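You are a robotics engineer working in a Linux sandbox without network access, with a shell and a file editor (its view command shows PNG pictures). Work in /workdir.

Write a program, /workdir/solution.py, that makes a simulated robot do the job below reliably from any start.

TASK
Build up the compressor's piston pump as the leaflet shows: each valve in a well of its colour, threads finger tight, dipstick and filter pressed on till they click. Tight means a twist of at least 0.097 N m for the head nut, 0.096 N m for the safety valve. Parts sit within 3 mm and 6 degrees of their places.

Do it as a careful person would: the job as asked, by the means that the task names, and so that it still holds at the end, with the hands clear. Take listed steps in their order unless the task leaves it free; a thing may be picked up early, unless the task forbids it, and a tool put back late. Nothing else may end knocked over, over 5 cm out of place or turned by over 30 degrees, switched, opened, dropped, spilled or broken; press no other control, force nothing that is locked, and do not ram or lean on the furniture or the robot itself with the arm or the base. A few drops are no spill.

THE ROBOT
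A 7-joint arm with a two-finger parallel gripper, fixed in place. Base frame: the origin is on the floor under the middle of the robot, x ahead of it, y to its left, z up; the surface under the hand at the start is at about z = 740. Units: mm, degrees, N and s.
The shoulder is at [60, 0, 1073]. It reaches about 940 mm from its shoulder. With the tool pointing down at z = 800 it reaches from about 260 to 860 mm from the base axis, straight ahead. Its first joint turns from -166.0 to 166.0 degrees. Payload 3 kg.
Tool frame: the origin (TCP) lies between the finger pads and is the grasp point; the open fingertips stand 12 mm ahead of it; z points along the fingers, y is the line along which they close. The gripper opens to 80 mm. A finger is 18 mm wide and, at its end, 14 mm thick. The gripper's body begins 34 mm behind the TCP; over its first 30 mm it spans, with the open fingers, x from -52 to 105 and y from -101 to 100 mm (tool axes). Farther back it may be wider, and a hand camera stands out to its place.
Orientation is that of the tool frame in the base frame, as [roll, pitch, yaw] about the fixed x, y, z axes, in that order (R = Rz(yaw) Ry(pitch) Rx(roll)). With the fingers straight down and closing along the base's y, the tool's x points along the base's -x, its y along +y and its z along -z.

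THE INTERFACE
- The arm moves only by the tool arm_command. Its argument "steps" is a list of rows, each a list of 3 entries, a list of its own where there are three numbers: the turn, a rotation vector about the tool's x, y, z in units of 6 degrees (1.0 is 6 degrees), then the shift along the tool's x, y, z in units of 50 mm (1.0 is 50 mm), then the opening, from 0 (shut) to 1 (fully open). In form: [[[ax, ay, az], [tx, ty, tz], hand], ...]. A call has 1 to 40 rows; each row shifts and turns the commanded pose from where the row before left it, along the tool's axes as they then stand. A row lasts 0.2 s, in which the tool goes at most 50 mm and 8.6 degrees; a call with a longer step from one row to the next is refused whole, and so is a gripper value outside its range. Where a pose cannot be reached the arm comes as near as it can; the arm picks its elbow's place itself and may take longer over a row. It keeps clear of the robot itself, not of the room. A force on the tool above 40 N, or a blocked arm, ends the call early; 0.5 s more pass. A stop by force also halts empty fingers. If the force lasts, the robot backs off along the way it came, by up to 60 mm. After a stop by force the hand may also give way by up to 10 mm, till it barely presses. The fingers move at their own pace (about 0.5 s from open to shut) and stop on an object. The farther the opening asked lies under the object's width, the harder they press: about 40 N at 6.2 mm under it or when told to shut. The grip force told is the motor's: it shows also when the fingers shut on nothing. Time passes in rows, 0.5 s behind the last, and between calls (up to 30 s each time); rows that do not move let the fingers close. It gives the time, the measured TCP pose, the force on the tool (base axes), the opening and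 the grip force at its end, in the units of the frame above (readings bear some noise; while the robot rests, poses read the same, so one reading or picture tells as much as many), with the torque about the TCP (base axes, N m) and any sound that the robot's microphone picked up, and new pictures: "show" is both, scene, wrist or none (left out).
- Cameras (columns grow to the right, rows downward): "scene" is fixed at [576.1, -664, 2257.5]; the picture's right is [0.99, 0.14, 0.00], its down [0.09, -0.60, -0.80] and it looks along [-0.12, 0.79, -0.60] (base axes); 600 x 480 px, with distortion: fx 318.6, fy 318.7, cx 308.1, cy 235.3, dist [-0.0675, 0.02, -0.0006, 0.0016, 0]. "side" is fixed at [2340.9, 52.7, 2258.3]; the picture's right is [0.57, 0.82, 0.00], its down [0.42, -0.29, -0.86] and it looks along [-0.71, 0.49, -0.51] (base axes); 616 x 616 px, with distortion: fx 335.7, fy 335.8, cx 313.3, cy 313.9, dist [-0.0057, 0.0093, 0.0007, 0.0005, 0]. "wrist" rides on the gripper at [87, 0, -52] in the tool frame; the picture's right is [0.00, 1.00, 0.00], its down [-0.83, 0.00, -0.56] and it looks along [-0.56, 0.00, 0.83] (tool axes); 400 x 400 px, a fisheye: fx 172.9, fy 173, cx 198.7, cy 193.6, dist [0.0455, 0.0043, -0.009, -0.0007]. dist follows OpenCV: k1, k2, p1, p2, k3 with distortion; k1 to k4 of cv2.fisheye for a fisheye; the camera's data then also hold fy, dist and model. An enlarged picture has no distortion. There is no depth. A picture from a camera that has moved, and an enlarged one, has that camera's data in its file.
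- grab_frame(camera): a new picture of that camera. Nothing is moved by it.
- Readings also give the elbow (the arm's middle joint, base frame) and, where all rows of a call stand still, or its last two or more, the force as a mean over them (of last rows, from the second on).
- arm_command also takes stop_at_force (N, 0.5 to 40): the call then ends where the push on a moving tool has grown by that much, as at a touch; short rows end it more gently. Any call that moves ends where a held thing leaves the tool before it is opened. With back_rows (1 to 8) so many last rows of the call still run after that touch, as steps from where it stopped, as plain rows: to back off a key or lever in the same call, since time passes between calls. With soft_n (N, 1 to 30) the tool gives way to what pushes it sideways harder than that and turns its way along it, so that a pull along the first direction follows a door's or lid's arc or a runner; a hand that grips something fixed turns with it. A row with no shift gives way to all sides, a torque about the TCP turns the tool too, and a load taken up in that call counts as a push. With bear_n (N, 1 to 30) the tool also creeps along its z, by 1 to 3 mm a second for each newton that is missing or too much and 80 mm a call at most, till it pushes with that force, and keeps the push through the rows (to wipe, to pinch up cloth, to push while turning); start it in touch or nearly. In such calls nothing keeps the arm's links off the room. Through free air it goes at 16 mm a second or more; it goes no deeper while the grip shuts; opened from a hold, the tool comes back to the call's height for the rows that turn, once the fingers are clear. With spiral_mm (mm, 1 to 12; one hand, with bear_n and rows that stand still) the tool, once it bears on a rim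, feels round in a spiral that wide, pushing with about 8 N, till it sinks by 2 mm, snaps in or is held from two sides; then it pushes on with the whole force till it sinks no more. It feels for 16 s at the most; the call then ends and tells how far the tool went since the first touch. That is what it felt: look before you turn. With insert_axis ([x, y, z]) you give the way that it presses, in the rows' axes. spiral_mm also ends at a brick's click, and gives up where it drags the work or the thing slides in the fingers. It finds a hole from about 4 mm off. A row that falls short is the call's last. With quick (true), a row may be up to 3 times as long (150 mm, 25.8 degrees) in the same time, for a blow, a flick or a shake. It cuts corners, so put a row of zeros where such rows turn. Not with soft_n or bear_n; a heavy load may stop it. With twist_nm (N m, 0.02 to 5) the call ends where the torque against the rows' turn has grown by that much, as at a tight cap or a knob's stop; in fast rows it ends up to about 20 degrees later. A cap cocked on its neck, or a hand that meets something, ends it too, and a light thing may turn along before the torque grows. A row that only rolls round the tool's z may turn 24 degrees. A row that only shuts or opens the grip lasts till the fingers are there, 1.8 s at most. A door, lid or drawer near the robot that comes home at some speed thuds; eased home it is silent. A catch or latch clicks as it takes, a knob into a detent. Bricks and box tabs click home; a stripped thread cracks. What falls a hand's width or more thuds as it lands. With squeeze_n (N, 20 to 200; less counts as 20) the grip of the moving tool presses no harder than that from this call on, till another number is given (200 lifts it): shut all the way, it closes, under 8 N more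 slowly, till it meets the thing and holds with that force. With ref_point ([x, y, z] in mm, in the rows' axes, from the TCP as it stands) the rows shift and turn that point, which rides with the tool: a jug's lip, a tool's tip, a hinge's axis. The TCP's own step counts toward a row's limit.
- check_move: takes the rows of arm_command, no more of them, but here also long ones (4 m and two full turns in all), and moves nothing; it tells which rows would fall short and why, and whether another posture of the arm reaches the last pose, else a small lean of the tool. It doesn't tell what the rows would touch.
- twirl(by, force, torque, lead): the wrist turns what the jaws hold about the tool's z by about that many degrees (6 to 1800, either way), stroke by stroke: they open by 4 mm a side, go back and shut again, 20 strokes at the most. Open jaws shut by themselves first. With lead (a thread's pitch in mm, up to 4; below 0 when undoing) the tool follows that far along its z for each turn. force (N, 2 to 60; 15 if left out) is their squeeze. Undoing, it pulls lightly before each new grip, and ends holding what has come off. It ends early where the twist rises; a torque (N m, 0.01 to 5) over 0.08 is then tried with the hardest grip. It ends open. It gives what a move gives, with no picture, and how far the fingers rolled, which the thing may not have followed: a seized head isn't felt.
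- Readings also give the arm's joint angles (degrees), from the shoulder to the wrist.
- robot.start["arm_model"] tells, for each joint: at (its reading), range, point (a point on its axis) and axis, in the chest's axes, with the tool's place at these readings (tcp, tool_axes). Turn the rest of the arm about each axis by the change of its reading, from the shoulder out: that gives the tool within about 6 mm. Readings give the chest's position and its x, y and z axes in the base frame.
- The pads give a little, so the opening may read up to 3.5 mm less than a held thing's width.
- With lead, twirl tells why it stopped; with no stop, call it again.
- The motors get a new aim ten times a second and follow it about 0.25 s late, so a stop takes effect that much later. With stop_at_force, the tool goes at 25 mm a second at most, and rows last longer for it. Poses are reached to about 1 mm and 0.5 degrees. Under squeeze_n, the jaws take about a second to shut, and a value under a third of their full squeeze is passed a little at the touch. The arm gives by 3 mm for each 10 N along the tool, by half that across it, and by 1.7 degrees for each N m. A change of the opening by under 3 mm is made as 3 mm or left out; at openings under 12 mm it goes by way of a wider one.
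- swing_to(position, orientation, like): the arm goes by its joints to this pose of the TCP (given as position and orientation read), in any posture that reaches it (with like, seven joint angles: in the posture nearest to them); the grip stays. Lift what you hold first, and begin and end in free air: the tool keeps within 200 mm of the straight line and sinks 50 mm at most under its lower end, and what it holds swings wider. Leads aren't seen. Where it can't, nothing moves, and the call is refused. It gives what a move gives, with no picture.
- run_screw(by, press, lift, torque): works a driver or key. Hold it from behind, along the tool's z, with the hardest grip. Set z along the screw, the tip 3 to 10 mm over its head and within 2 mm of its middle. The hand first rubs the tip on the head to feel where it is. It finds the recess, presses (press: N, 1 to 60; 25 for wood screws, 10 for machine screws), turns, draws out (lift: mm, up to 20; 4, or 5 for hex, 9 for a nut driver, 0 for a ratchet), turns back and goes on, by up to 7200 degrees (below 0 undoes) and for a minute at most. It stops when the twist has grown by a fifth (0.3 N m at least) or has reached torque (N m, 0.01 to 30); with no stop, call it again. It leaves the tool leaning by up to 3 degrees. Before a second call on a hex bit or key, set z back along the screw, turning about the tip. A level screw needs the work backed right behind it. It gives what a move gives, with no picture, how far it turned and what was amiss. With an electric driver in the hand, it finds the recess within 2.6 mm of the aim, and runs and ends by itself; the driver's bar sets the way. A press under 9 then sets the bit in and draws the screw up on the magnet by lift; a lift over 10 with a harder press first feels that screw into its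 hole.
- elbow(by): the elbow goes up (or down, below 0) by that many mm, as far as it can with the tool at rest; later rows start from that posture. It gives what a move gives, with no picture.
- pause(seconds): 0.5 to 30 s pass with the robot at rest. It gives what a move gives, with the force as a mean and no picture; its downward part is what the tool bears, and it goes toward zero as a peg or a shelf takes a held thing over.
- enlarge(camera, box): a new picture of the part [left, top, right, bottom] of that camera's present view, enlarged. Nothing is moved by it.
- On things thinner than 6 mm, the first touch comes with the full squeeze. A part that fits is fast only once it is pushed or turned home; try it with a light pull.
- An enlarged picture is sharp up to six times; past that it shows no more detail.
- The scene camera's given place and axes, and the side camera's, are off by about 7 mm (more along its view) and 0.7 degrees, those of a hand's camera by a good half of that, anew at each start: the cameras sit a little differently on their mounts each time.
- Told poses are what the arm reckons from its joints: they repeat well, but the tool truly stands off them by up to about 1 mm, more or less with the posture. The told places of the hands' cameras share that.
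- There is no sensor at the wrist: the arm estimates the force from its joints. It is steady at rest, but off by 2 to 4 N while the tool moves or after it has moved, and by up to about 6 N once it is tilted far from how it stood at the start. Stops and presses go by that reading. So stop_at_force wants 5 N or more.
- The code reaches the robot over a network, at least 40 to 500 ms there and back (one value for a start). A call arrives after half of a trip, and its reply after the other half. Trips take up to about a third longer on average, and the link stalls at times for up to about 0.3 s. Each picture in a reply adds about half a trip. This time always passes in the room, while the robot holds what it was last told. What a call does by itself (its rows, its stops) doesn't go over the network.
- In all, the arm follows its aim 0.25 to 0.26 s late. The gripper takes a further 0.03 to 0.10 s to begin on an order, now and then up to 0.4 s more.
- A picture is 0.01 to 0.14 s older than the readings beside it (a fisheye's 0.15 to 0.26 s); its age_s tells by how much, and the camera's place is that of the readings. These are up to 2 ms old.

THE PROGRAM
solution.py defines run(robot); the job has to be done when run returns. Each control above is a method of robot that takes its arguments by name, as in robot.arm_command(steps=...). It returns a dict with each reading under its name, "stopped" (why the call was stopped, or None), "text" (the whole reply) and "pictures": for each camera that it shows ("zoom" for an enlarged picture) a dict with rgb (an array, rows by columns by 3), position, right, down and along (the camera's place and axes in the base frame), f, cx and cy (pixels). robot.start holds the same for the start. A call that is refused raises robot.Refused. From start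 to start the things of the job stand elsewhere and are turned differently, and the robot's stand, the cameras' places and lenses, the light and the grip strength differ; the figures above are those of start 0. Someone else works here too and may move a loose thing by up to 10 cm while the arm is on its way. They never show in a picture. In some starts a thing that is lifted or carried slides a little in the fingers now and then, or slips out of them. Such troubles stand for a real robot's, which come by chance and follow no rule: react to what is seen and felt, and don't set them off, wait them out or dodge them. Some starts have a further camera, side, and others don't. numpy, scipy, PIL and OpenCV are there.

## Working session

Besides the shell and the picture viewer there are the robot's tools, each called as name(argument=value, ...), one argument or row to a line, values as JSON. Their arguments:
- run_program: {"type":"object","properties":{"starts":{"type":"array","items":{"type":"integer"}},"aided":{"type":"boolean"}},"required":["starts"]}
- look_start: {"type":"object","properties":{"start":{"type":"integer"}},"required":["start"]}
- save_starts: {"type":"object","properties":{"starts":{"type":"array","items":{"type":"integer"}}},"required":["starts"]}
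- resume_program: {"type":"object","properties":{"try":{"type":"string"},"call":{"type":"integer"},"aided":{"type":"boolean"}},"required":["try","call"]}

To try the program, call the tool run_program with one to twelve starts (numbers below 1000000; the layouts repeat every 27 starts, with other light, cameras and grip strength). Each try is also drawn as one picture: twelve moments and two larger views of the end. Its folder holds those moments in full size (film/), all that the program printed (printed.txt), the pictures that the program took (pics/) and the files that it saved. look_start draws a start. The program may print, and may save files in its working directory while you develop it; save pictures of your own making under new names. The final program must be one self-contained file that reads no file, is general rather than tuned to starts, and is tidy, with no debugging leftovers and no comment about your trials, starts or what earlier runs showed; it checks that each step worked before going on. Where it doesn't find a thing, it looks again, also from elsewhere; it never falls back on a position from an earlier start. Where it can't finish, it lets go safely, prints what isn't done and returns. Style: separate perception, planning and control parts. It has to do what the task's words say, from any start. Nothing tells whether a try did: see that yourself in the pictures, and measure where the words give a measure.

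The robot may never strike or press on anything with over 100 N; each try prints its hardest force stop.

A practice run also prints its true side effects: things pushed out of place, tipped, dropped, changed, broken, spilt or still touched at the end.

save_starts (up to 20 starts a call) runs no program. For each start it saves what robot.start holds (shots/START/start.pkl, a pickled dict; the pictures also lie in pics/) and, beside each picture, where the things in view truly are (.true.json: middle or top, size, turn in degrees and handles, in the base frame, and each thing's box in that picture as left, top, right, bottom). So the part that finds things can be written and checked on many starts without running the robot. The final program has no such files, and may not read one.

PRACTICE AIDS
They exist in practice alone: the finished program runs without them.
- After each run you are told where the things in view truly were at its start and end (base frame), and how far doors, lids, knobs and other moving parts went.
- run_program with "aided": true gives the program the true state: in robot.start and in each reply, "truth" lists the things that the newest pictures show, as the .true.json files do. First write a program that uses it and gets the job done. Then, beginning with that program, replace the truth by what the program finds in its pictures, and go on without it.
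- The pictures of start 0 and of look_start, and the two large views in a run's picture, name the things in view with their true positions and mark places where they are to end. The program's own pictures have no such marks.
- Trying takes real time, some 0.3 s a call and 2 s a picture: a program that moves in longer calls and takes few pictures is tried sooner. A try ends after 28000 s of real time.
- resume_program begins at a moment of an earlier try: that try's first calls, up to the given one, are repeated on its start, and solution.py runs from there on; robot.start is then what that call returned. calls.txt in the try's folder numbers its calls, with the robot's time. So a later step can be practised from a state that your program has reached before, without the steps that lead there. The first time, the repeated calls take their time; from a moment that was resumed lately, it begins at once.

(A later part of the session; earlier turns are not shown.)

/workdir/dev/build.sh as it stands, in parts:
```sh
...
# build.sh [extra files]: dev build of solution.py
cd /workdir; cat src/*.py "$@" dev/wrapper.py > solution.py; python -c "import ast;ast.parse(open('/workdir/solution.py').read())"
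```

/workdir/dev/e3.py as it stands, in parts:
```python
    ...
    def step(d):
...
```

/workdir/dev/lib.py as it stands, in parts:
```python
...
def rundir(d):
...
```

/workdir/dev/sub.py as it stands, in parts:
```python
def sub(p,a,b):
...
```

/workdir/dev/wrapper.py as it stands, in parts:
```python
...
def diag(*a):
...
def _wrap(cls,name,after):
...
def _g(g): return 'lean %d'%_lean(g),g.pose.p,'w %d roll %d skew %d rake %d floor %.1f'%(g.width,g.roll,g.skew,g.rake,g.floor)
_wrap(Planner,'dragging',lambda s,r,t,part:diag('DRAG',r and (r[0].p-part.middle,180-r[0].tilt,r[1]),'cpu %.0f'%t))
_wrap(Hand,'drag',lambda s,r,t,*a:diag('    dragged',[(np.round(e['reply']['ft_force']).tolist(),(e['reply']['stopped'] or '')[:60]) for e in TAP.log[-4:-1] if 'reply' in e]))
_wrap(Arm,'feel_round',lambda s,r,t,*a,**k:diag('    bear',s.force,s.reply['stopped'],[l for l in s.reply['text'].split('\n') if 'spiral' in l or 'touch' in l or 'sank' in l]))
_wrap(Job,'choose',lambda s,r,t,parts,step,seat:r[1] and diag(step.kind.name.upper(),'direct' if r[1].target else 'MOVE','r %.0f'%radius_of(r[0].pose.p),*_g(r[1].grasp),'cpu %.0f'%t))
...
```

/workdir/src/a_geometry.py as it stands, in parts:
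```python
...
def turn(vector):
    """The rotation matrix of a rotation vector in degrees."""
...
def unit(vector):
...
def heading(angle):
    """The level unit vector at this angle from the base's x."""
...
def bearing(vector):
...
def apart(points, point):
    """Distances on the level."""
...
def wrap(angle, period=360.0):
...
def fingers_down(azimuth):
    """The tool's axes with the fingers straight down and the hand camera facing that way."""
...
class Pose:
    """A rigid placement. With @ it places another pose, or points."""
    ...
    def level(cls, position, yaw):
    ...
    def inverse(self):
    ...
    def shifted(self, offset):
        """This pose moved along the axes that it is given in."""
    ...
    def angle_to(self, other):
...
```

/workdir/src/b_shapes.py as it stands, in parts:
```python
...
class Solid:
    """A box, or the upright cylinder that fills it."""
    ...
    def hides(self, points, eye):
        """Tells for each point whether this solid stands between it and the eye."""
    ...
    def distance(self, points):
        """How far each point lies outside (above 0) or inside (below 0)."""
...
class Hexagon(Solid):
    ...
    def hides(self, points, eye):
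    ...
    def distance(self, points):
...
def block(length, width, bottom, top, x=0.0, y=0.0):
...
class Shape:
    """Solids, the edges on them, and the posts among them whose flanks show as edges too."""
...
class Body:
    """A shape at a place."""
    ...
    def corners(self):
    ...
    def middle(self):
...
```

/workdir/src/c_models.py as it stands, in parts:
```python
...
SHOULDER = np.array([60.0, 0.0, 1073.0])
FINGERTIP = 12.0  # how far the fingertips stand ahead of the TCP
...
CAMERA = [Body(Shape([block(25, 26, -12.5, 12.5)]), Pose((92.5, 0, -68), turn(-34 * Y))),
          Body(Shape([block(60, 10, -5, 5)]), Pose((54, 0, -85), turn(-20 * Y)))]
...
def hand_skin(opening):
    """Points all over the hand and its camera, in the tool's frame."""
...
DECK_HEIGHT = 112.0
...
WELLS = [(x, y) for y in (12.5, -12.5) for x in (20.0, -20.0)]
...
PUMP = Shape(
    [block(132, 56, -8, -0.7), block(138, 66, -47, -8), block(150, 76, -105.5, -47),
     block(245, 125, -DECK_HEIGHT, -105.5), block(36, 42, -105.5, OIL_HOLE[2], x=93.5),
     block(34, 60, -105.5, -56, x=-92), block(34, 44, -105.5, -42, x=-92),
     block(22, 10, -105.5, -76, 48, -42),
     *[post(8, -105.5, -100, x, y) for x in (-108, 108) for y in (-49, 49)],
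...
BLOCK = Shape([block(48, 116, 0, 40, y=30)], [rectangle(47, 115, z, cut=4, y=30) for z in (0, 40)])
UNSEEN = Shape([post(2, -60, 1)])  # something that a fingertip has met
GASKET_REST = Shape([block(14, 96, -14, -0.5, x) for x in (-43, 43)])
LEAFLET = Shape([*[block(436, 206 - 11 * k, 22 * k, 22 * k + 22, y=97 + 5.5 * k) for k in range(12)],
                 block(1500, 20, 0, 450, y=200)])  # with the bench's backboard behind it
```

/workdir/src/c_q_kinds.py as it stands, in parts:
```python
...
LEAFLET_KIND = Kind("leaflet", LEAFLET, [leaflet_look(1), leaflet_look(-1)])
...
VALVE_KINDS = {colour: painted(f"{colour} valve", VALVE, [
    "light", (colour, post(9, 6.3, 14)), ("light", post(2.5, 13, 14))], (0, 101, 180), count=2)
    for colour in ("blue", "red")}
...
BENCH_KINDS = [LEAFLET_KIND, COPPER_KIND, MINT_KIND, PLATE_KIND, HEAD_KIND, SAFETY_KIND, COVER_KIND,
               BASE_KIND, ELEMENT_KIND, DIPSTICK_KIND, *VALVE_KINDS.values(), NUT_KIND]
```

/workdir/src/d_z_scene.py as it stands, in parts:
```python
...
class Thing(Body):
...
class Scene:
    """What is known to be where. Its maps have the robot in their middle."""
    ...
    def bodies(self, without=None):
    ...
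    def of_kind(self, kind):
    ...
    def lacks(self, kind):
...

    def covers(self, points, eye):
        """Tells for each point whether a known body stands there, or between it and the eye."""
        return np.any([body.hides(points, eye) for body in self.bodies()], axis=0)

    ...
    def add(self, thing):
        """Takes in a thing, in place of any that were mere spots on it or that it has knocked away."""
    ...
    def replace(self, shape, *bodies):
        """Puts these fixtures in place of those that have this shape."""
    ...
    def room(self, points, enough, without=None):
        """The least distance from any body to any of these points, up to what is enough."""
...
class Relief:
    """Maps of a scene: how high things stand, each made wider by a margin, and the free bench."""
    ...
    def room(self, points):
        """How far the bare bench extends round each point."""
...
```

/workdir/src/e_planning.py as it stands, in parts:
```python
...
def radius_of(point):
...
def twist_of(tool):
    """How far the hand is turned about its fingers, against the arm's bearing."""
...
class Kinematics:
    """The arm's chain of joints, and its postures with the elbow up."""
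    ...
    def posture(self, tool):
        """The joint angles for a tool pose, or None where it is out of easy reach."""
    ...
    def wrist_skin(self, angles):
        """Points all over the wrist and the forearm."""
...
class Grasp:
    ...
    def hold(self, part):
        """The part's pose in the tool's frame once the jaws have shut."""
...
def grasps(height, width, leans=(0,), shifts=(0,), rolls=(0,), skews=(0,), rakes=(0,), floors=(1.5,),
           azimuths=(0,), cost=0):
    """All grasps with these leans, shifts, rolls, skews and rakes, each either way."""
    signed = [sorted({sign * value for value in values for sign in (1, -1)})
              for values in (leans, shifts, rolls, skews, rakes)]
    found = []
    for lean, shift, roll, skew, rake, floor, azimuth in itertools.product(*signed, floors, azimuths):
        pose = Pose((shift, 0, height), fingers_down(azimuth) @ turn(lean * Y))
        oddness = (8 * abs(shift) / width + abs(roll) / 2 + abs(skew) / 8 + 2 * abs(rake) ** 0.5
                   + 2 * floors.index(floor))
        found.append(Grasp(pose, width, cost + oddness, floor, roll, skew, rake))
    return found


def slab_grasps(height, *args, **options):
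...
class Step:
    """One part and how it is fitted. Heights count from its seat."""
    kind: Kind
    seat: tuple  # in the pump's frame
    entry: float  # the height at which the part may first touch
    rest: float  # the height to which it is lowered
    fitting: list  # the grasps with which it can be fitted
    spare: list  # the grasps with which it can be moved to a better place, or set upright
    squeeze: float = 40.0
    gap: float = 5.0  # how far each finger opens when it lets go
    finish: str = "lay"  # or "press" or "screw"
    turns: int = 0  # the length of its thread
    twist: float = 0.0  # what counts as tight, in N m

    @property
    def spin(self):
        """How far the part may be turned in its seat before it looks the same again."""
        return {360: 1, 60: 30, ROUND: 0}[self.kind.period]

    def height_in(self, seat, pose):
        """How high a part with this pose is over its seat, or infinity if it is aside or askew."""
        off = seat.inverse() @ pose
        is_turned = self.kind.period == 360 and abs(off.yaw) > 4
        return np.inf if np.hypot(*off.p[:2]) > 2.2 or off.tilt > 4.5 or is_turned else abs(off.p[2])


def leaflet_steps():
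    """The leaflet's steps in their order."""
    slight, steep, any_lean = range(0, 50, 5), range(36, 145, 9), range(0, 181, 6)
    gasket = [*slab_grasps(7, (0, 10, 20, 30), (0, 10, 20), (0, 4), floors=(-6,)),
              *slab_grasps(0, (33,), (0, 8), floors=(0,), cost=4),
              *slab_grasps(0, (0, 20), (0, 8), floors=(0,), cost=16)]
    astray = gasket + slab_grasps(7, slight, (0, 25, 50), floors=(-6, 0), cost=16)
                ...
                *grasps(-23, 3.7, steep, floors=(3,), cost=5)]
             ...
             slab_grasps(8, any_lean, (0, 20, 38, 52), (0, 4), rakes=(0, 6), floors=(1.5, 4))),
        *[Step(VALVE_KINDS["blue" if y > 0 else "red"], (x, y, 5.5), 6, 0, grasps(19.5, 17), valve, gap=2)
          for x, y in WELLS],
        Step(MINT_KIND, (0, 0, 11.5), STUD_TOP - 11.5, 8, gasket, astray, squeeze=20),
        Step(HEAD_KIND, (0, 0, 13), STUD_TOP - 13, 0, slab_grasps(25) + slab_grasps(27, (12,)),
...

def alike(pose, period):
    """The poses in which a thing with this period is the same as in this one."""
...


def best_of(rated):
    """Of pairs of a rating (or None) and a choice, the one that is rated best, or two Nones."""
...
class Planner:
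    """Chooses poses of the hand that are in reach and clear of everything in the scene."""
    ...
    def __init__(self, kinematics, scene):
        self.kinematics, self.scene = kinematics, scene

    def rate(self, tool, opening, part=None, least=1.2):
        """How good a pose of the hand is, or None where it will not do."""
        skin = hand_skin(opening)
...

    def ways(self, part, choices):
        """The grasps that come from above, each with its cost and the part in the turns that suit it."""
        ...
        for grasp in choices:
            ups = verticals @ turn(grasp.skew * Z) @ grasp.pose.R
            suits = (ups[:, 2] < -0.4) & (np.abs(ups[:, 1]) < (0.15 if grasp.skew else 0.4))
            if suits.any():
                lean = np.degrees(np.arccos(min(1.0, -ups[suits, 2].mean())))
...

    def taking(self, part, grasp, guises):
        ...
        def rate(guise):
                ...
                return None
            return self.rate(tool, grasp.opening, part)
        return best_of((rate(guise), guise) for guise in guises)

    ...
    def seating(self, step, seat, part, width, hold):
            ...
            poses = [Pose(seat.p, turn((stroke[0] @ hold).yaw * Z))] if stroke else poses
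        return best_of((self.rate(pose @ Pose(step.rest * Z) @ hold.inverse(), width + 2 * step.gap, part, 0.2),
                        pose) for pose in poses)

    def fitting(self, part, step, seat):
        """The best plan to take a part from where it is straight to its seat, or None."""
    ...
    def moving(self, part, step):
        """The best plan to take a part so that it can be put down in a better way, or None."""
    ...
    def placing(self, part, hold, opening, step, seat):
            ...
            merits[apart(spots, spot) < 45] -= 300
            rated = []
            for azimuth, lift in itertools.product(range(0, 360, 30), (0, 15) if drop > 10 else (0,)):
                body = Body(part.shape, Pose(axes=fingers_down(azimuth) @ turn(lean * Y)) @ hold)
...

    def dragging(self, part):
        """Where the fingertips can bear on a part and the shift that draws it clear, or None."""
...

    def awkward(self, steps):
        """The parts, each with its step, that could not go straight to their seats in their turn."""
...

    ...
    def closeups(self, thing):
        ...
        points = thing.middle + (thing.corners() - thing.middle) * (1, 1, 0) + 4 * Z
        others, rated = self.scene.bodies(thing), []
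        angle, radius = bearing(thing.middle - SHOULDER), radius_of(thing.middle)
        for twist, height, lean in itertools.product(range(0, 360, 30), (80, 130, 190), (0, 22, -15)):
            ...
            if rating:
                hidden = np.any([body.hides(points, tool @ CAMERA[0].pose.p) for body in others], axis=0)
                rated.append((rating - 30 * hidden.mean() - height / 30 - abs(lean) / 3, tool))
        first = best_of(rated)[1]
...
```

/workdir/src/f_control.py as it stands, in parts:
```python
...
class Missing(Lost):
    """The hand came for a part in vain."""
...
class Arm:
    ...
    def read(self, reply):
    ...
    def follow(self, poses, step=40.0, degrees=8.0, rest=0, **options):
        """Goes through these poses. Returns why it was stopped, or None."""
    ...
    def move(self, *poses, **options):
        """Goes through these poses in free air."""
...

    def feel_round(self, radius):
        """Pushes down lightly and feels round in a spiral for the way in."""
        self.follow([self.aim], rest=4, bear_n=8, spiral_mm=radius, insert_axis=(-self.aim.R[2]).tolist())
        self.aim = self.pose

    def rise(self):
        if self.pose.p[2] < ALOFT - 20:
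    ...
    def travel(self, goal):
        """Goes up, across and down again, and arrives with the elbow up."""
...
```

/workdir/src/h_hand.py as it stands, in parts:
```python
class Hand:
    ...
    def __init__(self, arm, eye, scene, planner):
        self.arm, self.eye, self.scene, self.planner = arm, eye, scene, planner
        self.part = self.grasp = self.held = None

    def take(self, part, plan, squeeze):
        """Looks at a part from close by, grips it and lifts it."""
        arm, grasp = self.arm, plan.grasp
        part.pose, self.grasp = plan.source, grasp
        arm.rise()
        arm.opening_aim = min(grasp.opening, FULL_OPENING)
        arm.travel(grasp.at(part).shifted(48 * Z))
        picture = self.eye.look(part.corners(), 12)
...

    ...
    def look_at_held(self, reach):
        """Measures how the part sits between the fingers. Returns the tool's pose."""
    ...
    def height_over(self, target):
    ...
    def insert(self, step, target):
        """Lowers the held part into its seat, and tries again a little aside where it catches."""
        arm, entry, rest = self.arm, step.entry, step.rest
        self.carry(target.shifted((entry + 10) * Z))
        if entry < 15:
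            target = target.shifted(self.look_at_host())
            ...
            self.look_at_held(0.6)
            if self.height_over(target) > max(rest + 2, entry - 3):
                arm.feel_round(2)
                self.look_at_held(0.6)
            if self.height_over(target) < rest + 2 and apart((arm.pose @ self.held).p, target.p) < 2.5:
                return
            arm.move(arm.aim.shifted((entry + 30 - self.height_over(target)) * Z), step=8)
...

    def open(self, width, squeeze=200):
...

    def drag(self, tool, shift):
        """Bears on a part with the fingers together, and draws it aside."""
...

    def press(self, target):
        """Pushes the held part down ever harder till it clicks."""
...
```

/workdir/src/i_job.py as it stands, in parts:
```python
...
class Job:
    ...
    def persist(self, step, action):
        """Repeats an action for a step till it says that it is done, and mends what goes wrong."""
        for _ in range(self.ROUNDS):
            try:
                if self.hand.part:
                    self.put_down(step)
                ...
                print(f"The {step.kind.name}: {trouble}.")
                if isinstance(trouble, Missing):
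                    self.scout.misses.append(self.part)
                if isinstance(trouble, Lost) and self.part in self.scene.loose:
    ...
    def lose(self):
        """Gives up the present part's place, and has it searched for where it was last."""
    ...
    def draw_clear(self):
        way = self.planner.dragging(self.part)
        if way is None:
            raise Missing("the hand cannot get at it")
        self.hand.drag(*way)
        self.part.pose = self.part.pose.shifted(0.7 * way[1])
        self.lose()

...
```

```bash
cd /workdir/dev && cat > sc.py <<'E'
"scene of a run at a call, with what is fitted"
from lib import *
import time
KN={k.name:k for k in BENCH_KINDS}
def at(r,n):
    log=pickle.load(open(rundir(r)+'/log.pkl','rb')); sc=Scene()
    d=[v for e in log[:n+1] for k,v in e.get('tags',[]) if k=='scene'][-1]
    sc.pump=Body(PUMP,Pose(*d['pump'])); sc.fixtures.append(sc.pump); sc.level=sc.pump.pose.p[2]-DECK_HEIGHT
    for m,p,R in d['things']:
        if m in KN: sc.add(Thing(KN[m].shape,Pose(p,R),KN[m]))
        elif m=='block2': sc.fixtures.append(Body(BLOCK,Pose(p,R)))
    sc.bench=np.unpackbits(d['bench']).reshape(1000,1000); steps=leaflet_steps()
    while sc.lacks(steps[0].kind):
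        s=steps.pop(0); sc.fitted.append(Thing(s.kind.shape,sc.pump.pose@Pose(s.seat),s.kind))
    return sc,Planner(Kinematics(log[0]['reply']),sc),steps
def gs(g): return f'lean {Pose(axes=g.pose.R@fingers_down(0).T).tilt:.0f} {g.pose.p} w {g.width} roll {g.roll} skew {g.skew} rake {g.rake} floor {g.floor}'
E
python - <<'E'
from sc import *
sc,pl,steps=at('043.26',848); step=steps[0]; part=sc.of_kind(step.kind)[0]; print(step.kind.name,sc.pump.pose.inverse()@part.pose.p,part.pose.tilt,radius_of(sc.pump.pose.p))
lf=sc.of_kind(LEAFLET_KIND)[0]; print('leaflet',sc.pump.pose.inverse()@lf.pose.p,(sc.pump.pose.inverse()@lf.pose).yaw,'part in leaflet frame',lf.pose.inverse()@part.pose.p,lf.pose.inverse()@(part.pose@(0,0,44)))
for c,g,G in sorted(pl.ways(part,step.spare),key=lambda w:w[0])[:60]:
    for guise in G:
        tool=g.at(guise); pts=tool@hand_skin(g.opening)
        rooms=sorted((round(b.room(pts,20),1),getattr(getattr(b,'kind',0),'name','fix')) for b in sc.bodies(part))[:2]
        q=pl.kinematics.posture(tool); wr=None if q is None else round(sc.room(pl.kinematics.wrist_skin(q),30,part))
        print(round(c,1),gs(g),'self %.1f'%part.room(pts,2),rooms,'low %.1f'%(pts[:,2].min()-sc.level),'wrist',wr,'twist %.0f'%twist_of(tool))
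E
```

```text
safety valve [  -2.06  183.32 -107.62] 64.35371147776414 575.0465757501564
leaflet [ -12.96  210.74 -112.  ] 3.742765033989166 part in leaflet frame [  9.08 -28.08   4.38] [29.94  5.66 23.42]
14.7 lean 66 [ 0.  0. 31.] w 13 roll 0 skew 0 rake 0 floor 1.5 self 2.0 [(np.float64(-11.0), 'leaflet'), (20, 'blue valve')] low 1.4 wrist None twist -45
14.7 lean 66 [ 0.  0. 31.] w 13 roll 0 skew 0 rake 0 floor 1.5 self 2.0 [(np.float64(-11.0), 'leaflet'), (20, 'blue valve')] low 1.4 wrist None twist 135
14.8 lean 60 [ 0.  0. 31.] w 13 roll 0 skew 0 rake 0 floor 1.5 self 2.0 [(np.float64(-11.0), 'leaflet'), (20, 'blue valve')] low 1.4 wrist None twist -46
14.8 lean 60 [ 0.  0. 31.] w 13 roll 0 skew 0 rake 0 floor 1.5 self 2.0 [(np.float64(-11.0), 'leaflet'), (20, 'blue valve')] low 1.4 wrist None twist 134
15.2 lean 72 [ 0.  0. 31.] w 13 roll 0 skew 0 rake 0 floor 1.5 self 2.0 [(np.float64(-11.0), 'leaflet'), (20, 'blue valve')] low 1.4 wrist 30 twist -44
15.2 lean 72 [ 0.  0. 31.] w 13 roll 0 skew 0 rake 0 floor 1.5 self 2.0 [(np.float64(-11.0), 'leaflet'), (20, 'blue valve')] low 1.4 wrist 30 twist 136
15.3 lean 54 [ 0.  0. 31.] w 13 roll 0 skew 0 rake 0 floor 1.5 self 2.0 [(np.float64(-11.0), 'leaflet'), (20, 'blue valve')] low 1.4 wrist None twist -47
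15.3 lean 54 [ 0.  0. 31.] w 13 roll 0 skew 0 rake 0 floor 1.5 self 2.0 [(np.float64(-11.0), 'leaflet'), (20, 'blue valve')] low 1.4 wrist None twist 133
16.1 lean 78 [ 0.  0. 31.] w 13 roll 0 skew 0 rake 0 floor 1.5 self 2.0 [(np.float64(-11.0), 'leaflet'), (20, 'blue valve')] low 1.4 wrist 24 twist -43
16.1 lean 78 [ 0.  0. 31.] w 13 roll 0 skew 0 rake 0 floor 1.5 self 2.0 [(np.float64(-11.0), 'leaflet'), (20, 'blue valve')] low 1.4 wrist 24 twist 137
16.2 lean 48 [ 0.  0. 31.] w 13 roll 0 skew 0 rake 0 floor 1.5 self 2.0 [(np.float64(-11.0), 'leaflet'), (20, 'blue valve')] low 1.4 wrist None twist -48
16.2 lean 48 [ 0.  0. 31.] w 13 roll 0 skew 0 rake 0 floor 1.5 self 2.0 [(np.float64(-11.0), 'leaflet'), (20, 'blue valve')] low 1.4 wrist None twist 132
17.2 lean 84 [ 0.  0. 31.] w 13 roll 0 skew 0 rake 0 floor 1.5 self 2.0 [(np.float64(-11.0), 'leaflet'), (20, 'blue valve')] low 1.4 wrist 2 twist -43
17.2 lean 84 [ 0.  0. 31.] w 13 roll 0 skew 0 rake 0 floor 1.5 self 2.0 [(np.float64(-11.0), 'leaflet'), (20, 'blue valve')] low 1.4 wrist 2 twist 137
17.3 lean 42 [ 0.  0. 31.] w 13 roll 0 skew 0 rake 0 floor 1.5 self 2.0 [(np.float64(-11.0), 'leaflet'), (20, 'blue valve')] low 1.4 wrist None twist -48
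17.3 lean 42 [ 0.  0. 31.] w 13 roll 0 skew 0 rake 0 floor 1.5 self 2.0 [(np.float64(-11.0), 'leaflet'), (20, 'blue valve')] low 1.4 wrist None twist 132
18.5 lean 90 [ 0.  0. 31.] w 13 roll 0 skew 0 rake 0 floor 1.5 self 2.0 [(np.float64(-11.0), 'leaflet'), (20, 'blue valve')] low 1.4 wrist -10 twist -42
18.5 lean 90 [ 0.  0. 31.] w 13 roll 0 skew 0 rake 0 floor 1.5 self 2.0 [(np.float64(-11.0), 'leaflet'), (20, 'blue valve')] low 1.4 wrist -10 twist 138
18.6 lean 36 [ 0.  0. 31.] w 13 roll 0 skew 0 rake 0 floor 1.5 self 2.0 [(np.float64(-11.0), 'leaflet'), (20, 'blue valve')] low 1.4 wrist None twist -49
18.6 lean 36 [ 0.  0. 31.] w 13 roll 0 skew 0 rake 0 floor 1.5 self 2.0 [(np.float64(-11.0), 'leaflet'), (20, 'blue valve')] low 1.4 wrist None twist 131
19.8 lean 96 [ 0.  0. 31.] w 13 roll 0 skew 0 rake 0 floor 1.5 self 2.0 [(np.float64(-11.0), 'leaflet'), (20, 'blue valve')] low 1.4 wrist -12 twist -41
19.8 lean 96 [ 0.  0. 31.] w 13 roll 0 skew 0 rake 0 floor 1.5 self 2.0 [(np.float64(-11.0), 'leaflet'), (20, 'blue valve')] low 1.4 wrist -12 twist 139
19.9 lean 30 [ 0.  0. 31.] w 13 roll 0 skew 0 rake 0 floor 1.5 self 2.0 [(np.float64(-11.0), 'leaflet'), (20, 'blue valve')] low 1.4 wrist None twist -50
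19.9 lean 30 [ 0.  0. 31.] w 13 roll 0 skew 0 rake 0 floor 1.5 self 2.0 [(np.float64(-11.0), 'leaflet'), (20, 'blue valve')] low 1.4 wrist None twist 130
21.1 lean 102 [ 0.  0. 31.] w 13 roll 0 skew 0 rake 0 floor 1.5 self 2.0 [(np.float64(-11.0), 'leaflet'), (20, 'blue valve')] low -0.4 wrist -19 twist -40
21.1 lean 102 [ 0.  0. 31.] w 13 roll 0 skew 0 rake 0 floor 1.5 self 2.0 [(np.float64(-11.0), 'leaflet'), (20, 'blue valve')] low 1.4 wrist -19 twist 140
21.2 lean 24 [ 0.  0. 31.] w 13 roll 0 skew 0 rake 0 floor 1.5 self 2.0 [(np.float64(-11.0), 'leaflet'), (20, 'blue valve')] low 1.4 wrist None twist -51
21.2 lean 24 [ 0.  0. 31.] w 13 roll 0 skew 0 rake 0 floor 1.5 self 2.0 [(np.float64(-11.0), 'leaflet'), (20, 'blue valve')] low -1.4 wrist None twist 129
22.5 lean 108 [ 0.  0. 31.] w 13 roll 0 skew 0 rake 0 floor 1.5 self 2.0 [(np.float64(-11.0), 'leaflet'), (20, 'blue valve')] low -11.1 wrist -19 twist -39
22.5 lean 108 [ 0.  0. 31.] w 13 roll 0 skew 0 rake 0 floor 1.5 self 2.0 [(np.float64(-11.0), 'leaflet'), (20, 'blue valve')] low 1.4 wrist -19 twist 141
22.6 lean 18 [ 0.  0. 31.] w 13 roll 0 skew 0 rake 0 floor 1.5 self 2.0 [(np.float64(-11.0), 'leaflet'), (20, 'blue valve')] low 1.4 wrist None twist -52
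22.6 lean 18 [ 0.  0. 31.] w 13 roll 0 skew 0 rake 0 floor 1.5 self 2.0 [(np.float64(-11.0), 'leaflet'), (20, 'blue valve')] low -12.2 wrist None twist 128
23.9 lean 114 [ 0.  0. 31.] w 13 roll 0 skew 0 rake 0 floor 1.5 self 2.0 [(np.float64(-11.0), 'leaflet'), (20, 'blue valve')] low -21.7 wrist -19 twist -38
23.9 lean 114 [ 0.  0. 31.] w 13 roll 0 skew 0 rake 0 floor 1.5 self 2.0 [(np.float64(-11.0), 'leaflet'), (np.float64(17.4), 'fix')] low 1.4 wrist -19 twist 142
24.0 lean 12 [ 0.  0. 31.] w 13 roll 0 skew 0 rake 0 floor 1.5 self 2.0 [(np.float64(-11.0), 'leaflet'), (20, 'blue valve')] low 1.4 wrist None twist -53
24.0 lean 12 [ 0.  0. 31.] w 13 roll 0 skew 0 rake 0 floor 1.5 self 2.0 [(np.float64(-11.0), 'leaflet'), (20, 'blue valve')] low -22.7 wrist None twist 127
25.3 lean 120 [ 0.  0. 31.] w 13 roll 0 skew 0 rake 0 floor 1.5 self 2.0 [(np.float64(-11.0), 'leaflet'), (np.float64(14.7), 'fix')] low -32.2 wrist -19 twist -37
25.3 lean 120 [ 0.  0. 31.] w 13 roll 0 skew 0 rake 0 floor 1.5 self 2.0 [(np.float64(-11.0), 'leaflet'), (np.float64(8.0), 'fix')] low -0.7 wrist -19 twist 143
25.5 lean 6 [ 0.  0. 31.] w 13 roll 0 skew 0 rake 0 floor 1.5 self 2.0 [(np.float64(-11.0), 'leaflet'), (20, 'blue valve')] low -1.4 wrist None twist -54
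25.5 lean 6 [ 0.  0. 31.] w 13 roll 0 skew 0 rake 0 floor 1.5 self 2.0 [(np.float64(-11.0), 'leaflet'), (20, 'blue valve')] low -33.5 wrist None twist 126
26.7 lean 126 [ 0.  0. 31.] w 13 roll 0 skew 0 rake 0 floor 1.5 self 2.0 [(np.float64(-10.8), 'leaflet'), (np.float64(8.6), 'fix')] low -44.6 wrist None twist -36
26.7 lean 126 [ 0.  0. 31.] w 13 roll 0 skew 0 rake 0 floor 1.5 self 2.0 [(np.float64(-10.8), 'leaflet'), (np.float64(1.9), 'fix')] low -7.8 wrist -21 twist 144
26.9 lean 0 [ 0.  0. 31.] w 13 roll 0 skew 0 rake 0 floor 1.5 self 2.0 [(np.float64(-11.0), 'leaflet'), (20, 'blue valve')] low -45.8 wrist None twist 125
26.9 lean 0 [ 0.  0. 31.] w 13 roll 0 skew 0 rake 0 floor 1.5 self 2.0 [(np.float64(-11.0), 'leaflet'), (20, 'blue valve')] low -8.5 wrist None twist -55
```

```bash
cd /workdir && cat dev/sub.py && cat src/c_q_kinds.py && python - <<'E'
import sys; sys.path.insert(0,'dev')
from sc import *
import cProfile,pstats
sc,pl,steps=at('043.13',245); step=steps[0]; part=sc.of_kind(step.kind)[0]
pr=cProfile.Profile(); pr.enable(); print(pl.moving(part,step)); pr.disable(); pstats.Stats(pr).sort_stats('cumtime').print_stats(14)
E
```

```text
def sub(p,a,b):
    p='/workdir/'+p; s=open(p).read(); assert s.count(a)==1,(p,a,s.count(a)); open(p,'w').write(s.replace(a,b))

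# A paint's tone is how much pinker, warmer and brighter than the bench it looks, in logarithms.
PAINTS = {"shade": (0.0, 0.07, -0.5), "mint": (-0.09, -0.08, 0.7), "copper": (0.16, 0.58, 0.4),
          "wood": (0.19, 0.3, 0.1), "brass": (0.0, 0.55, 0.25), "yellow": (-0.2, 0.7, 0.5),
          "straw": (0.0, 0.3, 0.5), "blue": (0.28, -0.4, 0.2), "red": (0.63, 0.45, 0.08),
          "light": (0.21, 0.03, 0.95), "grey": (0.21, 0.03, 0.35), "dusky": (0.21, 0.02, -0.1),
          "dark": (0.21, 0.04, -1.0), "bore": (0.03, 0.4, -0.9)}
ROUND = 0.0  # the period of a thing that is the same after any turn


def dots(xs, ys, z):
    return np.array([(x, y, z) for x in xs for y in ys], float)


def circle(radius, z):
    return np.array([radius * heading(angle) + z * Z for angle in range(0, 360, 30)])


class Look:
    """How a thing looks in one posture, in a level frame on what bears it.

    Its coats are paints, each with the points that have it; the first tells most. The points
    around it show the bench. It looks the same after a turn by period.
    """

    def __init__(self, resting, period, coats, around):
        self.resting, self.period, self.around = resting, period, around
        self.points = np.vstack([points for _, points in coats])
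        self.paints = [paint for paint, points in coats for _ in points]
        self.size = np.ptp(self.points[:, :2], axis=0).max()


def look_from_above(shape, coats, resting, period):
    """The look of a shape with these coats: a paint all over, and then paints within solids."""
    body = Body(shape, resting)
    corners = resting @ shape.skin(3)
    low, high = corners.min(0), corners.max(0)
    spacing, gap = min(10, np.sqrt(np.prod((high - low)[:2]) / 90)), 3 + min(high[2] - low[2], 30) / 3
    counts = np.ceil((np.maximum(-low, high)[:2] + gap) / spacing) + 1
    points = dots(*[np.arange(-count, count + 1) * spacing for count in counts], high[2] + 1)
    for _ in range(40):
        points[:, 2] = np.maximum(points[:, 2] - body.distance(points), low[2] - 5)
    hit = body.distance(points) < 0.2
    apart = np.linalg.norm(points[:, None, :2] - corners[:, :2], axis=2).min(1)
    around = points[~hit & (apart > gap) & (apart < gap + spacing)] * (1, 1, 0) + min(high[2] / 2, 15) * Z
    for azimuth in range(0, 360, 90):
        hit &= ~body.hides(points, 1000 * Z + 350 * heading(azimuth))
    paints = np.where(hit, coats[0], None)
    for paint, solid in coats[1:]:
        paints[hit & (solid.distance(resting.inverse() @ points) < 0.3)] = paint

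    def inmost_first(has_it):
        depths = np.linalg.norm(points[has_it, None, :2] - points[~has_it, :2], axis=2).min(1)
        return points[has_it][np.argsort(-depths)]
    order = sorted(dict.fromkeys(paints[hit]), key=lambda paint: -np.sum(paints == paint)
                   * np.linalg.norm(np.multiply(PAINTS[paint], (2, 1, 0.2))) ** 2)
    return Look(resting, period, [(paint, inmost_first(paints == paint)) for paint in order], around)


@dataclass(eq=False)
class Kind:
    """A sort of thing. It has its first look at the start, and any of them after a fall."""
    name: str
    shape: Shape
    looks: list
    count: int = 1
    period: float = 360.0  # it is the same after this turn about its axis
    lies: bool = False  # it cannot be stood on the bench


def painted(name, shape, coats, tilts=(0,), count=1, period=ROUND, first=(), lies=False):
    """A kind whose looks follow from its coats, one for each tilt at which it comes to rest."""
    looks = list(first)
    for tilt in tilts:
        axes = turn(tilt * (X if period == 360 else Y)) @ turn(30 * Z if period == 60 else 0 * Z)
        skin = Pose(axes=axes) @ shape.skin(3)
        resting = Pose(-np.r_[(skin.min(0) + skin.max(0))[:2] / 2, skin[:, 2].min()], axes)
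        looks.append(look_from_above(shape, coats, resting, 360 if tilt % 180 else period))
    return Kind(name, shape, looks, count, period, lies)


def gasket_kind(name, shape, paint, openings):
    coats = [paint, *STUD_HOLES, *[("shade", opening) for opening in openings]]
    on_its_rest = look_from_above(shape, coats, Pose(14 * Z), 360)
    return painted(name, shape, coats, period=360, first=[on_its_rest])


def leaflet_look(side):
    """One lower corner of the leaflet."""
    along, rise = side * np.arange(204, 0, -25), np.array([(0, 0.53 * z, z) for z in (10, 30, 50)])
    return Look(Pose(), 360, [("grey", dots(along, [3], 6)), ("grey", rise + side * 205 * X)],
                np.vstack([dots(along, [-9], 0), *[rise + side * x * X for x in (222, 232, 242)]]))


STUD_HOLES = [("shade", post(4, -1, 27, x, y)) for x, y in STUDS]
PUMP_KIND = Kind("pump", PUMP, [look_from_above(PUMP, [
    "grey", ("dark", block(140, 68, -47, -7)), ("red", block(224, 90, -100, -47.5)),
    ("dark", block(34, 62, -100, -40, x=-92)), ("dark", post(5.9, -60, -50, OIL_HOLE[0])),
    ("light", block(134, 58, -2, 50))], Pose(DECK_HEIGHT * Z), 360)])
LEAFLET_KIND = Kind("leaflet", LEAFLET, [leaflet_look(1), leaflet_look(-1)])
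BLOCK_LOOK = look_from_above(BLOCK, ["wood"], Pose(), 360)
COPPER_KIND = gasket_kind("copper gasket", COPPER_GASKET, "copper", [post(17.7, -1, 3, x) for x in (-20, 20)])
MINT_KIND = gasket_kind("head gasket", HEAD_GASKET, "mint", [block(67, 22, -1, 3, y=y) for y in (-12.7, 12.7)])
GASKET_KINDS = [COPPER_KIND, MINT_KIND]
PLATE_KIND = painted("valve plate", VALVE_PLATE, [
    "light", *STUD_HOLES, *[("blue" if y > 0 else "red", mark) for x, y in WELLS
                            for mark in (post(11, 4, 11, x, y), block(10, 12, 9, 11, 1.9 * x, y))]],
    (0, 180), period=360)
HEAD_KIND = painted("cylinder head", HEAD, [
    "light", *STUD_HOLES, ("bore", post(5, 30, 60, BOSS)), ("bore", post(4, 30, 60, SPIGOT))],
    (0, 90, -90, 127, -127), period=360)
VALVE_KINDS = {colour: painted(f"{colour} valve", VALVE, [
    "light", (colour, post(9, 6.3, 14)), ("light", post(2.5, 13, 14))], (0, 101, 180), count=2)
    for colour in ("blue", "red")}
NUT_KIND = painted("head nut", NUT, ["brass", ("bore", post(3.6, -1, 11))], (0, 90, 180), count=4, period=60)
SAFETY_KIND = painted("safety valve", SAFETY_VALVE, ["brass", ("red", post(4, 38.4, 45))], (0, 90), period=60, first=[
    Look(Pose(31 * Z), ROUND, [("brass", np.outer(range(66, 44, -2), Z)), ("brass", circle(6, 50)),
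                               ("red", circle(1.5, 74)), ("wood", circle(18, 40))], circle(55, 30))], lies=True)
DIPSTICK_KIND = painted("dipstick", DIPSTICK, ["yellow", ("light", post(3, -40, -11.5))], (95, 0), lies=True)
BASE_KIND = painted("filter base", FILTER_BASE, ["dark"], (0, 180))
ELEMENT_KIND = painted("filter element", ELEMENT, [
    "light", ("straw", post(19, 2, 20)), ("bore", post(10.3, -1, 23))], (0, 90))
COVER_KIND = painted("filter cover", COVER, [
    "dark", ("dusky", post(26, 27, 29)), ("light", post(16, 27, 29)), ("dusky", post(11.8, 27, 29))],
    (0, 90, 180))
BENCH_KINDS = [LEAFLET_KIND, COPPER_KIND, MINT_KIND, PLATE_KIND, HEAD_KIND, SAFETY_KIND, COVER_KIND,
               BASE_KIND, ELEMENT_KIND, DIPSTICK_KIND, *VALVE_KINDS.values(), NUT_KIND]
None
         29280129 function calls (29182599 primitive calls) in 43.892 seconds

   Ordered by: cumulative time
   List reduced from 172 to 14 due to restriction <14>

   ncalls  tottime  percall  cumtime  percall filename:lineno(function)
        1    0.031    0.031   43.892   43.892 /workdir/src/e_planning.py:360(moving)
     5796    0.010    0.000   35.921    0.006 /workdir/src/e_planning.py:321(taking)
     5796    0.007    0.000   35.911    0.006 /workdir/src/e_planning.py:245(best_of)
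103658/11612    0.031    0.000   35.906    0.003 {built-in method builtins.max}
     5796    0.009    0.000   35.896    0.006 /workdir/src/e_planning.py:247(<genexpr>)
    11592    0.010    0.000   35.887    0.003 /workdir/src/e_planning.py:328(<genexpr>)
     5796    0.033    0.000   35.877    0.006 /workdir/src/e_planning.py:323(rate)
     4884    0.147    0.000   33.427    0.007 /workdir/src/e_planning.py:286(rate)
     3450    2.156    0.001   24.517    0.007 /workdir/src/e_planning.py:65(posture)
    86250    3.596    0.000   13.304    0.000 /workdir/src/e_planning.py:55(chain)
     3678    0.024    0.000    8.414    0.002 /workdir/src/d_z_scene.py:122(room)
   415674    7.913    0.000    7.913    0.000 {method 'reduce' of 'numpy.ufunc' objects}
    24670    1.763    0.000    7.401    0.000 /workdir/src/b_shapes.py:161(room)
27546/22062    0.025    0.000    7.002    0.000 {built-in method builtins.min}
```

```bash
cd /workdir && python - <<'E'
import sys; sys.path.insert(0,'dev')
from sub import sub
# 1. no spiral
sub('src/f_control.py','''    def feel_round(self, radius):
        """Pushes down lightly and feels round in a spiral for the way in."""
        self.follow([self.aim], rest=4, bear_n=8, spiral_mm=radius, insert_axis=(-self.aim.R[2]).tolist())
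        self.aim = self.pose

''','')
sub('src/h_hand.py','''            if self.height_over(target) > max(rest + 2, entry - 3):
                arm.feel_round(2)
                self.look_at_held(0.6)
            if self.height_over(target) < rest + 2 and apart((arm.pose @ self.held).p, target.p) < 2.5:
''','''            if self.height_over(target) < rest + step.sinks and apart((arm.pose @ self.held).p, target.p) < 2.5:
''')
sub('src/e_planning.py','''    gap: float = 5.0  # how far each finger opens when it lets go
''','''    gap: float = 5.0  # how far each finger opens when it lets go
    sinks: float = 2.0  # if it catches no higher than this over its rest, it slides home when let go
''')
sub('src/e_planning.py','''        *[Step(VALVE_KINDS["blue" if y > 0 else "red"], (x, y, 5.5), 6, 0, grasps(19.5, 17), valve, gap=2)
          for x, y in WELLS],''','''        *[Step(VALVE_KINDS["blue" if y > 0 else "red"], (x, y, 5.5), 6, 0, grasps(19.5, 17), valve,
               gap=2, sinks=6.5)
          for x, y in WELLS],''')
# 2. letdowns, line of sight
sub('src/e_planning.py','''        self.kinematics, self.scene = kinematics, scene

    def rate(''','''        self.kinematics, self.scene = kinematics, scene
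        self.letdowns = []  # the poses that the hand has gone for in vain in the present step

    def rate(''')
sub('src/e_planning.py','''    def ways(self, part, choices):''','''    def rate_for_work(self, tool, opening, part, least=1.2):
        """Rates a pose in which the camera has to see the fingers, and by how the hand has fared there."""
        rating = self.rate(tool, opening, part, least)
        doubt = sum(3 + 6 * (tool.angle_to(other) < 20) for other in self.letdowns
                    if np.linalg.norm(other.p - tool.p) < 15)
        if rating is None or doubt > 9 or self.scene.covers(tool.p[None], tool @ CAMERA[0].pose.p, part)[0]:
            return None
        return rating - doubt

    def ways(self, part, choices):''')
sub('src/d_z_scene.py','''    def covers(self, points, eye):
        """Tells for each point whether a known body stands there, or between it and the eye."""
        return np.any([body.hides(points, eye) for body in self.bodies()], axis=0)''','''    def covers(self, points, eye, without=None):
        """Tells for each point whether a known body stands there, or between it and the eye."""
        return np.any([body.hides(points, eye) for body in self.bodies(without)], axis=0)''')
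sub('src/e_planning.py','''            return self.rate(tool, grasp.opening, part)
        return best_of(''','''            return self.rate_for_work(tool, grasp.opening, part)
        return best_of(''')
sub('src/e_planning.py','''        return best_of((self.rate(pose @ Pose(step.rest * Z) @ hold.inverse(), width + 2 * step.gap, part, 0.2),
                        pose) for pose in poses)''','''        tool = Pose(step.rest * Z) @ hold.inverse()
        return best_of((self.rate_for_work(pose @ tool, width + 2 * step.gap, part, 0.2), pose) for pose in poses)''')
sub('src/e_planning.py','''        others, rated = self.scene.bodies(thing), []
        angle, radius''','''        rated = []
        angle, radius''')
sub('src/e_planning.py','''                hidden = np.any([body.hides(points, tool @ CAMERA[0].pose.p) for body in others], axis=0)
''','''                hidden = self.scene.covers(points, tool @ CAMERA[0].pose.p, thing)
''')
# thin grasps need a level hand
sub('src/e_planning.py','''            ups = verticals @ turn(grasp.skew * Z) @ grasp.pose.R
            suits = (ups[:, 2] < -0.4) & (np.abs(ups[:, 1]) < (0.15 if grasp.skew else 0.4))
''','''            ups = verticals @ turn(grasp.skew * Z) @ grasp.pose.R @ turn(grasp.roll * X)
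            slant = 0.06 if grasp.floor == 0 else 0.15 if grasp.skew else 0.4
            suits = (ups[:, 2] < -0.4) & (np.abs(ups[:, 1]) < slant)
''')
sub('src/e_planning.py','''abs(roll) / 2 + abs(skew) / 8''','''abs(roll) / 8 + abs(skew) / 8''')
sub('src/e_planning.py','''              *slab_grasps(0, (33,), (0, 8), floors=(0,), cost=4),''','''              *slab_grasps(0, (33,), (0, 8), (0, 5, 10, 15), floors=(0,), cost=4),''')
# leaflet
sub('src/c_models.py','''LEAFLET = Shape([*[block(436, 206 - 11 * k, 22 * k, 22 * k + 22, y=97 + 5.5 * k) for k in range(12)],
''','''LEAFLET = Shape([*[Solid((-218, low / 2 - 5, low), (218, 200, high))
                   for low, high in itertools.pairwise([0, 7, 14, 22, 32, *range(44, 265, 22)])],
''')
s=open('src/e_planning.py').read(); a=s.index('    def dragging(self, part):'); b=s.index('    def awkward(self, steps):')
s=s[:a]+'''    def escapes(self, part):
        """Points of a part, each with a shift that would take the part to a better place; the best first."""
        scene, relief, skin, found = self.scene, Relief(self.scene, part), part.shape.skin(8), []
        least = min(scene.room(part.pose @ skin, 1, part), 0) - 2
        sizes = part.shape.high - part.shape.low
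        along = part.pose.R[:, np.argmax(sizes)] * sizes.max() * (1, 1, 0)
        shares = (0, 0.35, -0.35) if np.linalg.norm(along) > 40 else (0,)
        for share, angle, length in itertools.product(shares, range(0, 360, 20), (35, 70)):
            point, shift = part.middle + share * along, length * heading(angle)
            *passed, end = slide(part, point, shift)
            points = end.pose @ skin
            rooms = [scene.room(body.pose @ skin, 30, part) for body in (*passed, end)]
            if min(rooms) > least and relief.room(end.middle[None])[0] > 0:
                far = max(0, apart(points, SHOULDER).min() - 620) + max(0, 450 - radius_of(end.middle))
                merit = rooms[-1] / 2 + scene.room(points + 90 * Z, 110, part) / 2 - far / 3 - 10 * abs(share)
                found.append((merit, point, shift))
        return sorted(found, key=lambda escape: -escape[0])

    def nudging(self, part):
        """The best way for the shut fingers to move a part that they cannot take, or None.

        They push it from the side where they can, or else bear on its top and draw it along.
        """
        best, nudge, skin, top = -np.inf, None, hand_skin(2), part.corners()[:, 2].max()
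        pump = self.scene.pump.pose
        styles = [(floor, pump.R @ fingers_down(azimuth) @ turn(lean * Y), abs(lean) / 5 + cost)
                  for floor, cost in ((1.5, 0), (8.5, 3), (None, 15)) if top > part.bottom + 3 + (floor or -3)
                  for azimuth in range(0, 360, 30) for lean in (0, -15, -25, -35, -45, 20)]
        for merit, point, shift in self.escapes(part)[:40]:
            for floor, axes, cost in sorted(styles, key=lambda style: style[2]):
                cost += abs(wrap(bearing(axes[:, 1]) - bearing(shift), 90)) / 8 * bool(floor)
                if best >= merit - cost + self.BEST:
                    continue
                tool = Pose(point, axes) @ Pose(-FINGERTIP * Z)
                tool = tool.shifted((part.bottom + (floor or 0) - (tool @ skin)[:, 2].min()) * Z)
                while part.room(tool @ skin, 3) < (3 if floor else 0.5):
                    tool = tool.shifted(-3 * unit(shift) if floor else 2 * Z)
                rating = self.rate_for_work(tool, 2, part)
                if rating is not None and best < merit - cost + rating and all(
                        self.rate(tool.shifted(share * shift), 2, part) for share in (1, 0.6, 0.3)):
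                    best, nudge = merit - cost + rating, Nudge(tool, shift, bears=not floor)
        return nudge

'''+s[b:]
open('src/e_planning.py','w').write(s)
sub('src/e_planning.py','''def alike(pose, period):''','''@dataclass
class Nudge:
    """The shut fingers go from the pose tool by a shift, beside a part or bearing on it."""
    tool: Pose
    shift: np.ndarray
    bears: bool


def slide(part, point, shift):
    """The stages by which a part slides and turns on the level as one of its points is moved."""
    inertia, stages = np.sum(np.ptp(part.corners(), axis=0)[:2] ** 2) / 12, [part]
    for share in (0, 0.25, 0.5, 0.75):
        pivot = point + share * shift
        lever = (pivot - stages[-1].middle) * (1, 1, 0)
        yaw = np.degrees(np.cross(lever, shift / 4)[2] / (inertia + lever @ lever))
        stages.append(Body(part.shape, Pose.level(pivot + shift / 4, yaw) @ stages[-1].pose.shifted(-pivot)))
    return stages[1:]


def alike(pose, period):''')
s=open('src/h_hand.py').read(); a=s.index('    def drag(self, tool, shift):'); b=s.index('    def press(self, target):')
s=s[:a]+'''    def nudge(self, nudge):
        """Moves a part along with the fingers together."""
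        arm, self.goal = self.arm, nudge.tool
        arm.rise()
        self.open(2)
        arm.travel(nudge.tool.shifted(25 * Z))
        arm.follow([nudge.tool.shifted(-8 * nudge.bears * Z)], step=1.5, rest=1, stop_at_force=6)
        if nudge.bears:
            arm.follow([arm.aim.shifted(-3.5 * Z)], step=1, rest=1)
        arm.follow([arm.aim.shifted(nudge.shift)], step=3, rest=1, stop_at_force=25 if nudge.bears else 14)
        self.scene.replace(UNSEEN)
        arm.move(arm.aim.shifted(3 * Z - 3 * unit(nudge.shift)), arm.aim.shifted(30 * Z), step=10)

'''+s[b:]
open('src/h_hand.py','w').write(s)
sub('src/h_hand.py','''        self.part = self.grasp = self.held = None
''','''        self.part = self.grasp = self.held = None
        self.goal = None  # the pose that the hand has last gone for
''')
sub('src/h_hand.py','''        part.pose, self.grasp = plan.source, grasp
        arm.rise()''','''        part.pose, self.grasp = plan.source, grasp
        self.goal = grasp.at(part)
        arm.rise()''')
sub('src/h_hand.py','''        arm.travel(grasp.at(part).shifted(48 * Z))''','''        arm.travel(self.goal.shifted(48 * Z))''')
sub('src/h_hand.py','''        arm, entry, rest = self.arm, step.entry, step.rest
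''','''        arm, entry, rest = self.arm, step.entry, step.rest
        self.goal = target.shifted(rest * Z) @ self.held.inverse()
''')
sub('src/i_job.py','''        way = self.planner.dragging(self.part)
        if way is None:
            raise Missing("the hand cannot get at it")
        self.hand.drag(*way)
        self.part.pose = self.part.pose.shifted(0.7 * way[1])
        self.lose()''','''        nudge = self.planner.nudging(self.part)
        if nudge is None:
            self.planner.letdowns.clear()
            raise Missing("the hand cannot get at it")
        self.hand.nudge(nudge)
        self.planner.letdowns.append(nudge.tool)
        self.part.pose = self.part.pose.shifted(0.7 * nudge.shift)
        self.lose()''')
sub('src/i_job.py','''        for _ in range(self.ROUNDS):
            try:
''','''        self.planner.letdowns.clear()
        for _ in range(self.ROUNDS):
            self.hand.goal = None
            try:
''')
sub('src/i_job.py','''                if isinstance(trouble, Missing):
''','''                if self.hand.goal and type(trouble) is not Lost:
                    self.planner.letdowns.append(self.hand.goal)
                if isinstance(trouble, Missing):
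''')
sub('dev/wrapper.py','''_wrap(Planner,'dragging',lambda s,r,t,part:diag('DRAG',r and (r[0].p-part.middle,180-r[0].tilt,r[1]),'cpu %.0f'%t))
_wrap(Hand,'drag',''','''_wrap(Planner,'nudging',lambda s,r,t,part:diag('NUDGE',r and ('top' if r.bears else 'side',(r.tool.p-part.middle).round(),round(180-r.tool.tilt),r.shift.round()),'cpu %.0f'%t))
_wrap(Hand,'nudge',''')
s=open('dev/wrapper.py').read(); s=''.join(l for l in s.splitlines(True) if 'feel_round' not in l); open('dev/wrapper.py','w').write(s)
E
python --version; cd dev; cat > nu.py <<'E'
from sc import *
def solve(sc,pl,part,step,most=6,verbose=True):
    seat=sc.pump.pose@Pose(step.seat); out=[]; pl.letdowns=[]
    for k in range(most):
        t=time.time(); plan=pl.fitting(part,step,seat) or pl.moving(part,step)
        if plan: out.append(('FIT ' if plan.target else 'MOVE ')+gs(plan.grasp)); return k,out
        t1=time.time(); n=pl.nudging(part)
        if n is None: out.append('NONE %.0fs'%(time.time()-t1)); return -1,out
        out.append(f"{'top' if n.bears else 'side'} lean {180-n.tool.tilt:.0f} at {(sc.pump.pose.R.T@(n.tool.p-part.middle)).round()} by {(sc.pump.pose.R.T@n.shift).round()} {t1-t:.0f}+{time.time()-t1:.0f}s")
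        tip=n.tool@(0,0,12); d=unit(n.shift); pt=tip+d*((part.middle-tip)@d)*(not n.bears); pl.letdowns.append(n.tool)
        part.pose=slide(part,pt,n.shift*.85)[-1].pose
        if sc.pump.distance(part.corners()*(1,1,0)+(sc.level+1)*Z).min()>0: part.pose=part.pose.shifted((sc.level-part.bottom)*Z)
    return -2,out
if __name__=='__main__':
  for r,n in (('043.26',848),('043.24',264),('043.13',245),('043.10',299),('043.3',118),('043.14',801),('043.14',824)):
    sc,pl,steps=at(r,n); step=steps[0]; part=sc.of_kind(step.kind)[0]
    print(r,step.kind.name,(sc.pump.pose.inverse()@part.middle).round(),*solve(sc,pl,part,step)[1],sep='\n    ')
E
python nu.py
```

```text
Python 3.13.15
043.26
    safety valve
    [  7. 201. -98.]
    NONE 47s
043.24
    dipstick
    [  50.  -71. -102.]
    side lean 45 at [ 0. -8. 30.] by [ 40. -57.   0.] 0+6s
    FIT lean 85 [ 0.  0. 22.] w 14 roll 0 skew 0 rake 0 floor 1.5
043.13
    valve plate
    [-234.   90. -107.]
    side lean 15 at [-33. -60.  10.] by [-9. 34.  0.] 35+3s
    MOVE lean 30 [20.  0.  8.] w 56 roll 4 skew 0 rake -6 floor 4
043.10
    valve plate
    [ -62.  150. -107.]
    top lean 0 at [-46.   7.  19.] by [ 20. -29.   0.] 31+49s
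    side lean 0 at [-87.   8.   8.] by [34. -9.  0.] 26+31s
    side lean 0 at [-89.   2.   8.] by [34. -9.  0.] 29+35s
    side lean 20 at [-93.  -4.  11.] by [35.  3.  0.] 30+11s
    side lean 0 at [90.  8.  8.] by [-35.  -3.   0.] 30+14s
    side lean 0 at [90.  8.  8.] by [-35.  -3.   0.] 32+20s
043.3
    copper gasket
    [ -87. -152. -106.]
    FIT lean 33 [0. 0. 0.] w 56 roll -10 skew 0 rake 0 floor 0
043.14
    safety valve
    [ 6. 21. 48.]
    side lean 45 at [ 8.  0. 32.] by [ 0. 70.  0.] 1+4s
    side lean 45 at [ 4.  7. 32.] by [23. 27.  0.] 1+27s
    side lean 15 at [-31. -15.   7.] by [61. 35.  0.] 1+1s
    MOVE lean 48 [ 0.  0. 31.] w 13 roll 0 skew -30 rake 0 floor 1.5
043.14
    safety valve
    [  41.  215. -104.]
    top lean 0 at [ 10. -12.  21.] by [ 45. -54.   0.] 1+20s
    MOVE lean 90 [ 0.  0. 17.] w 17 roll 0 skew -30 rake 0 floor 1.5
```

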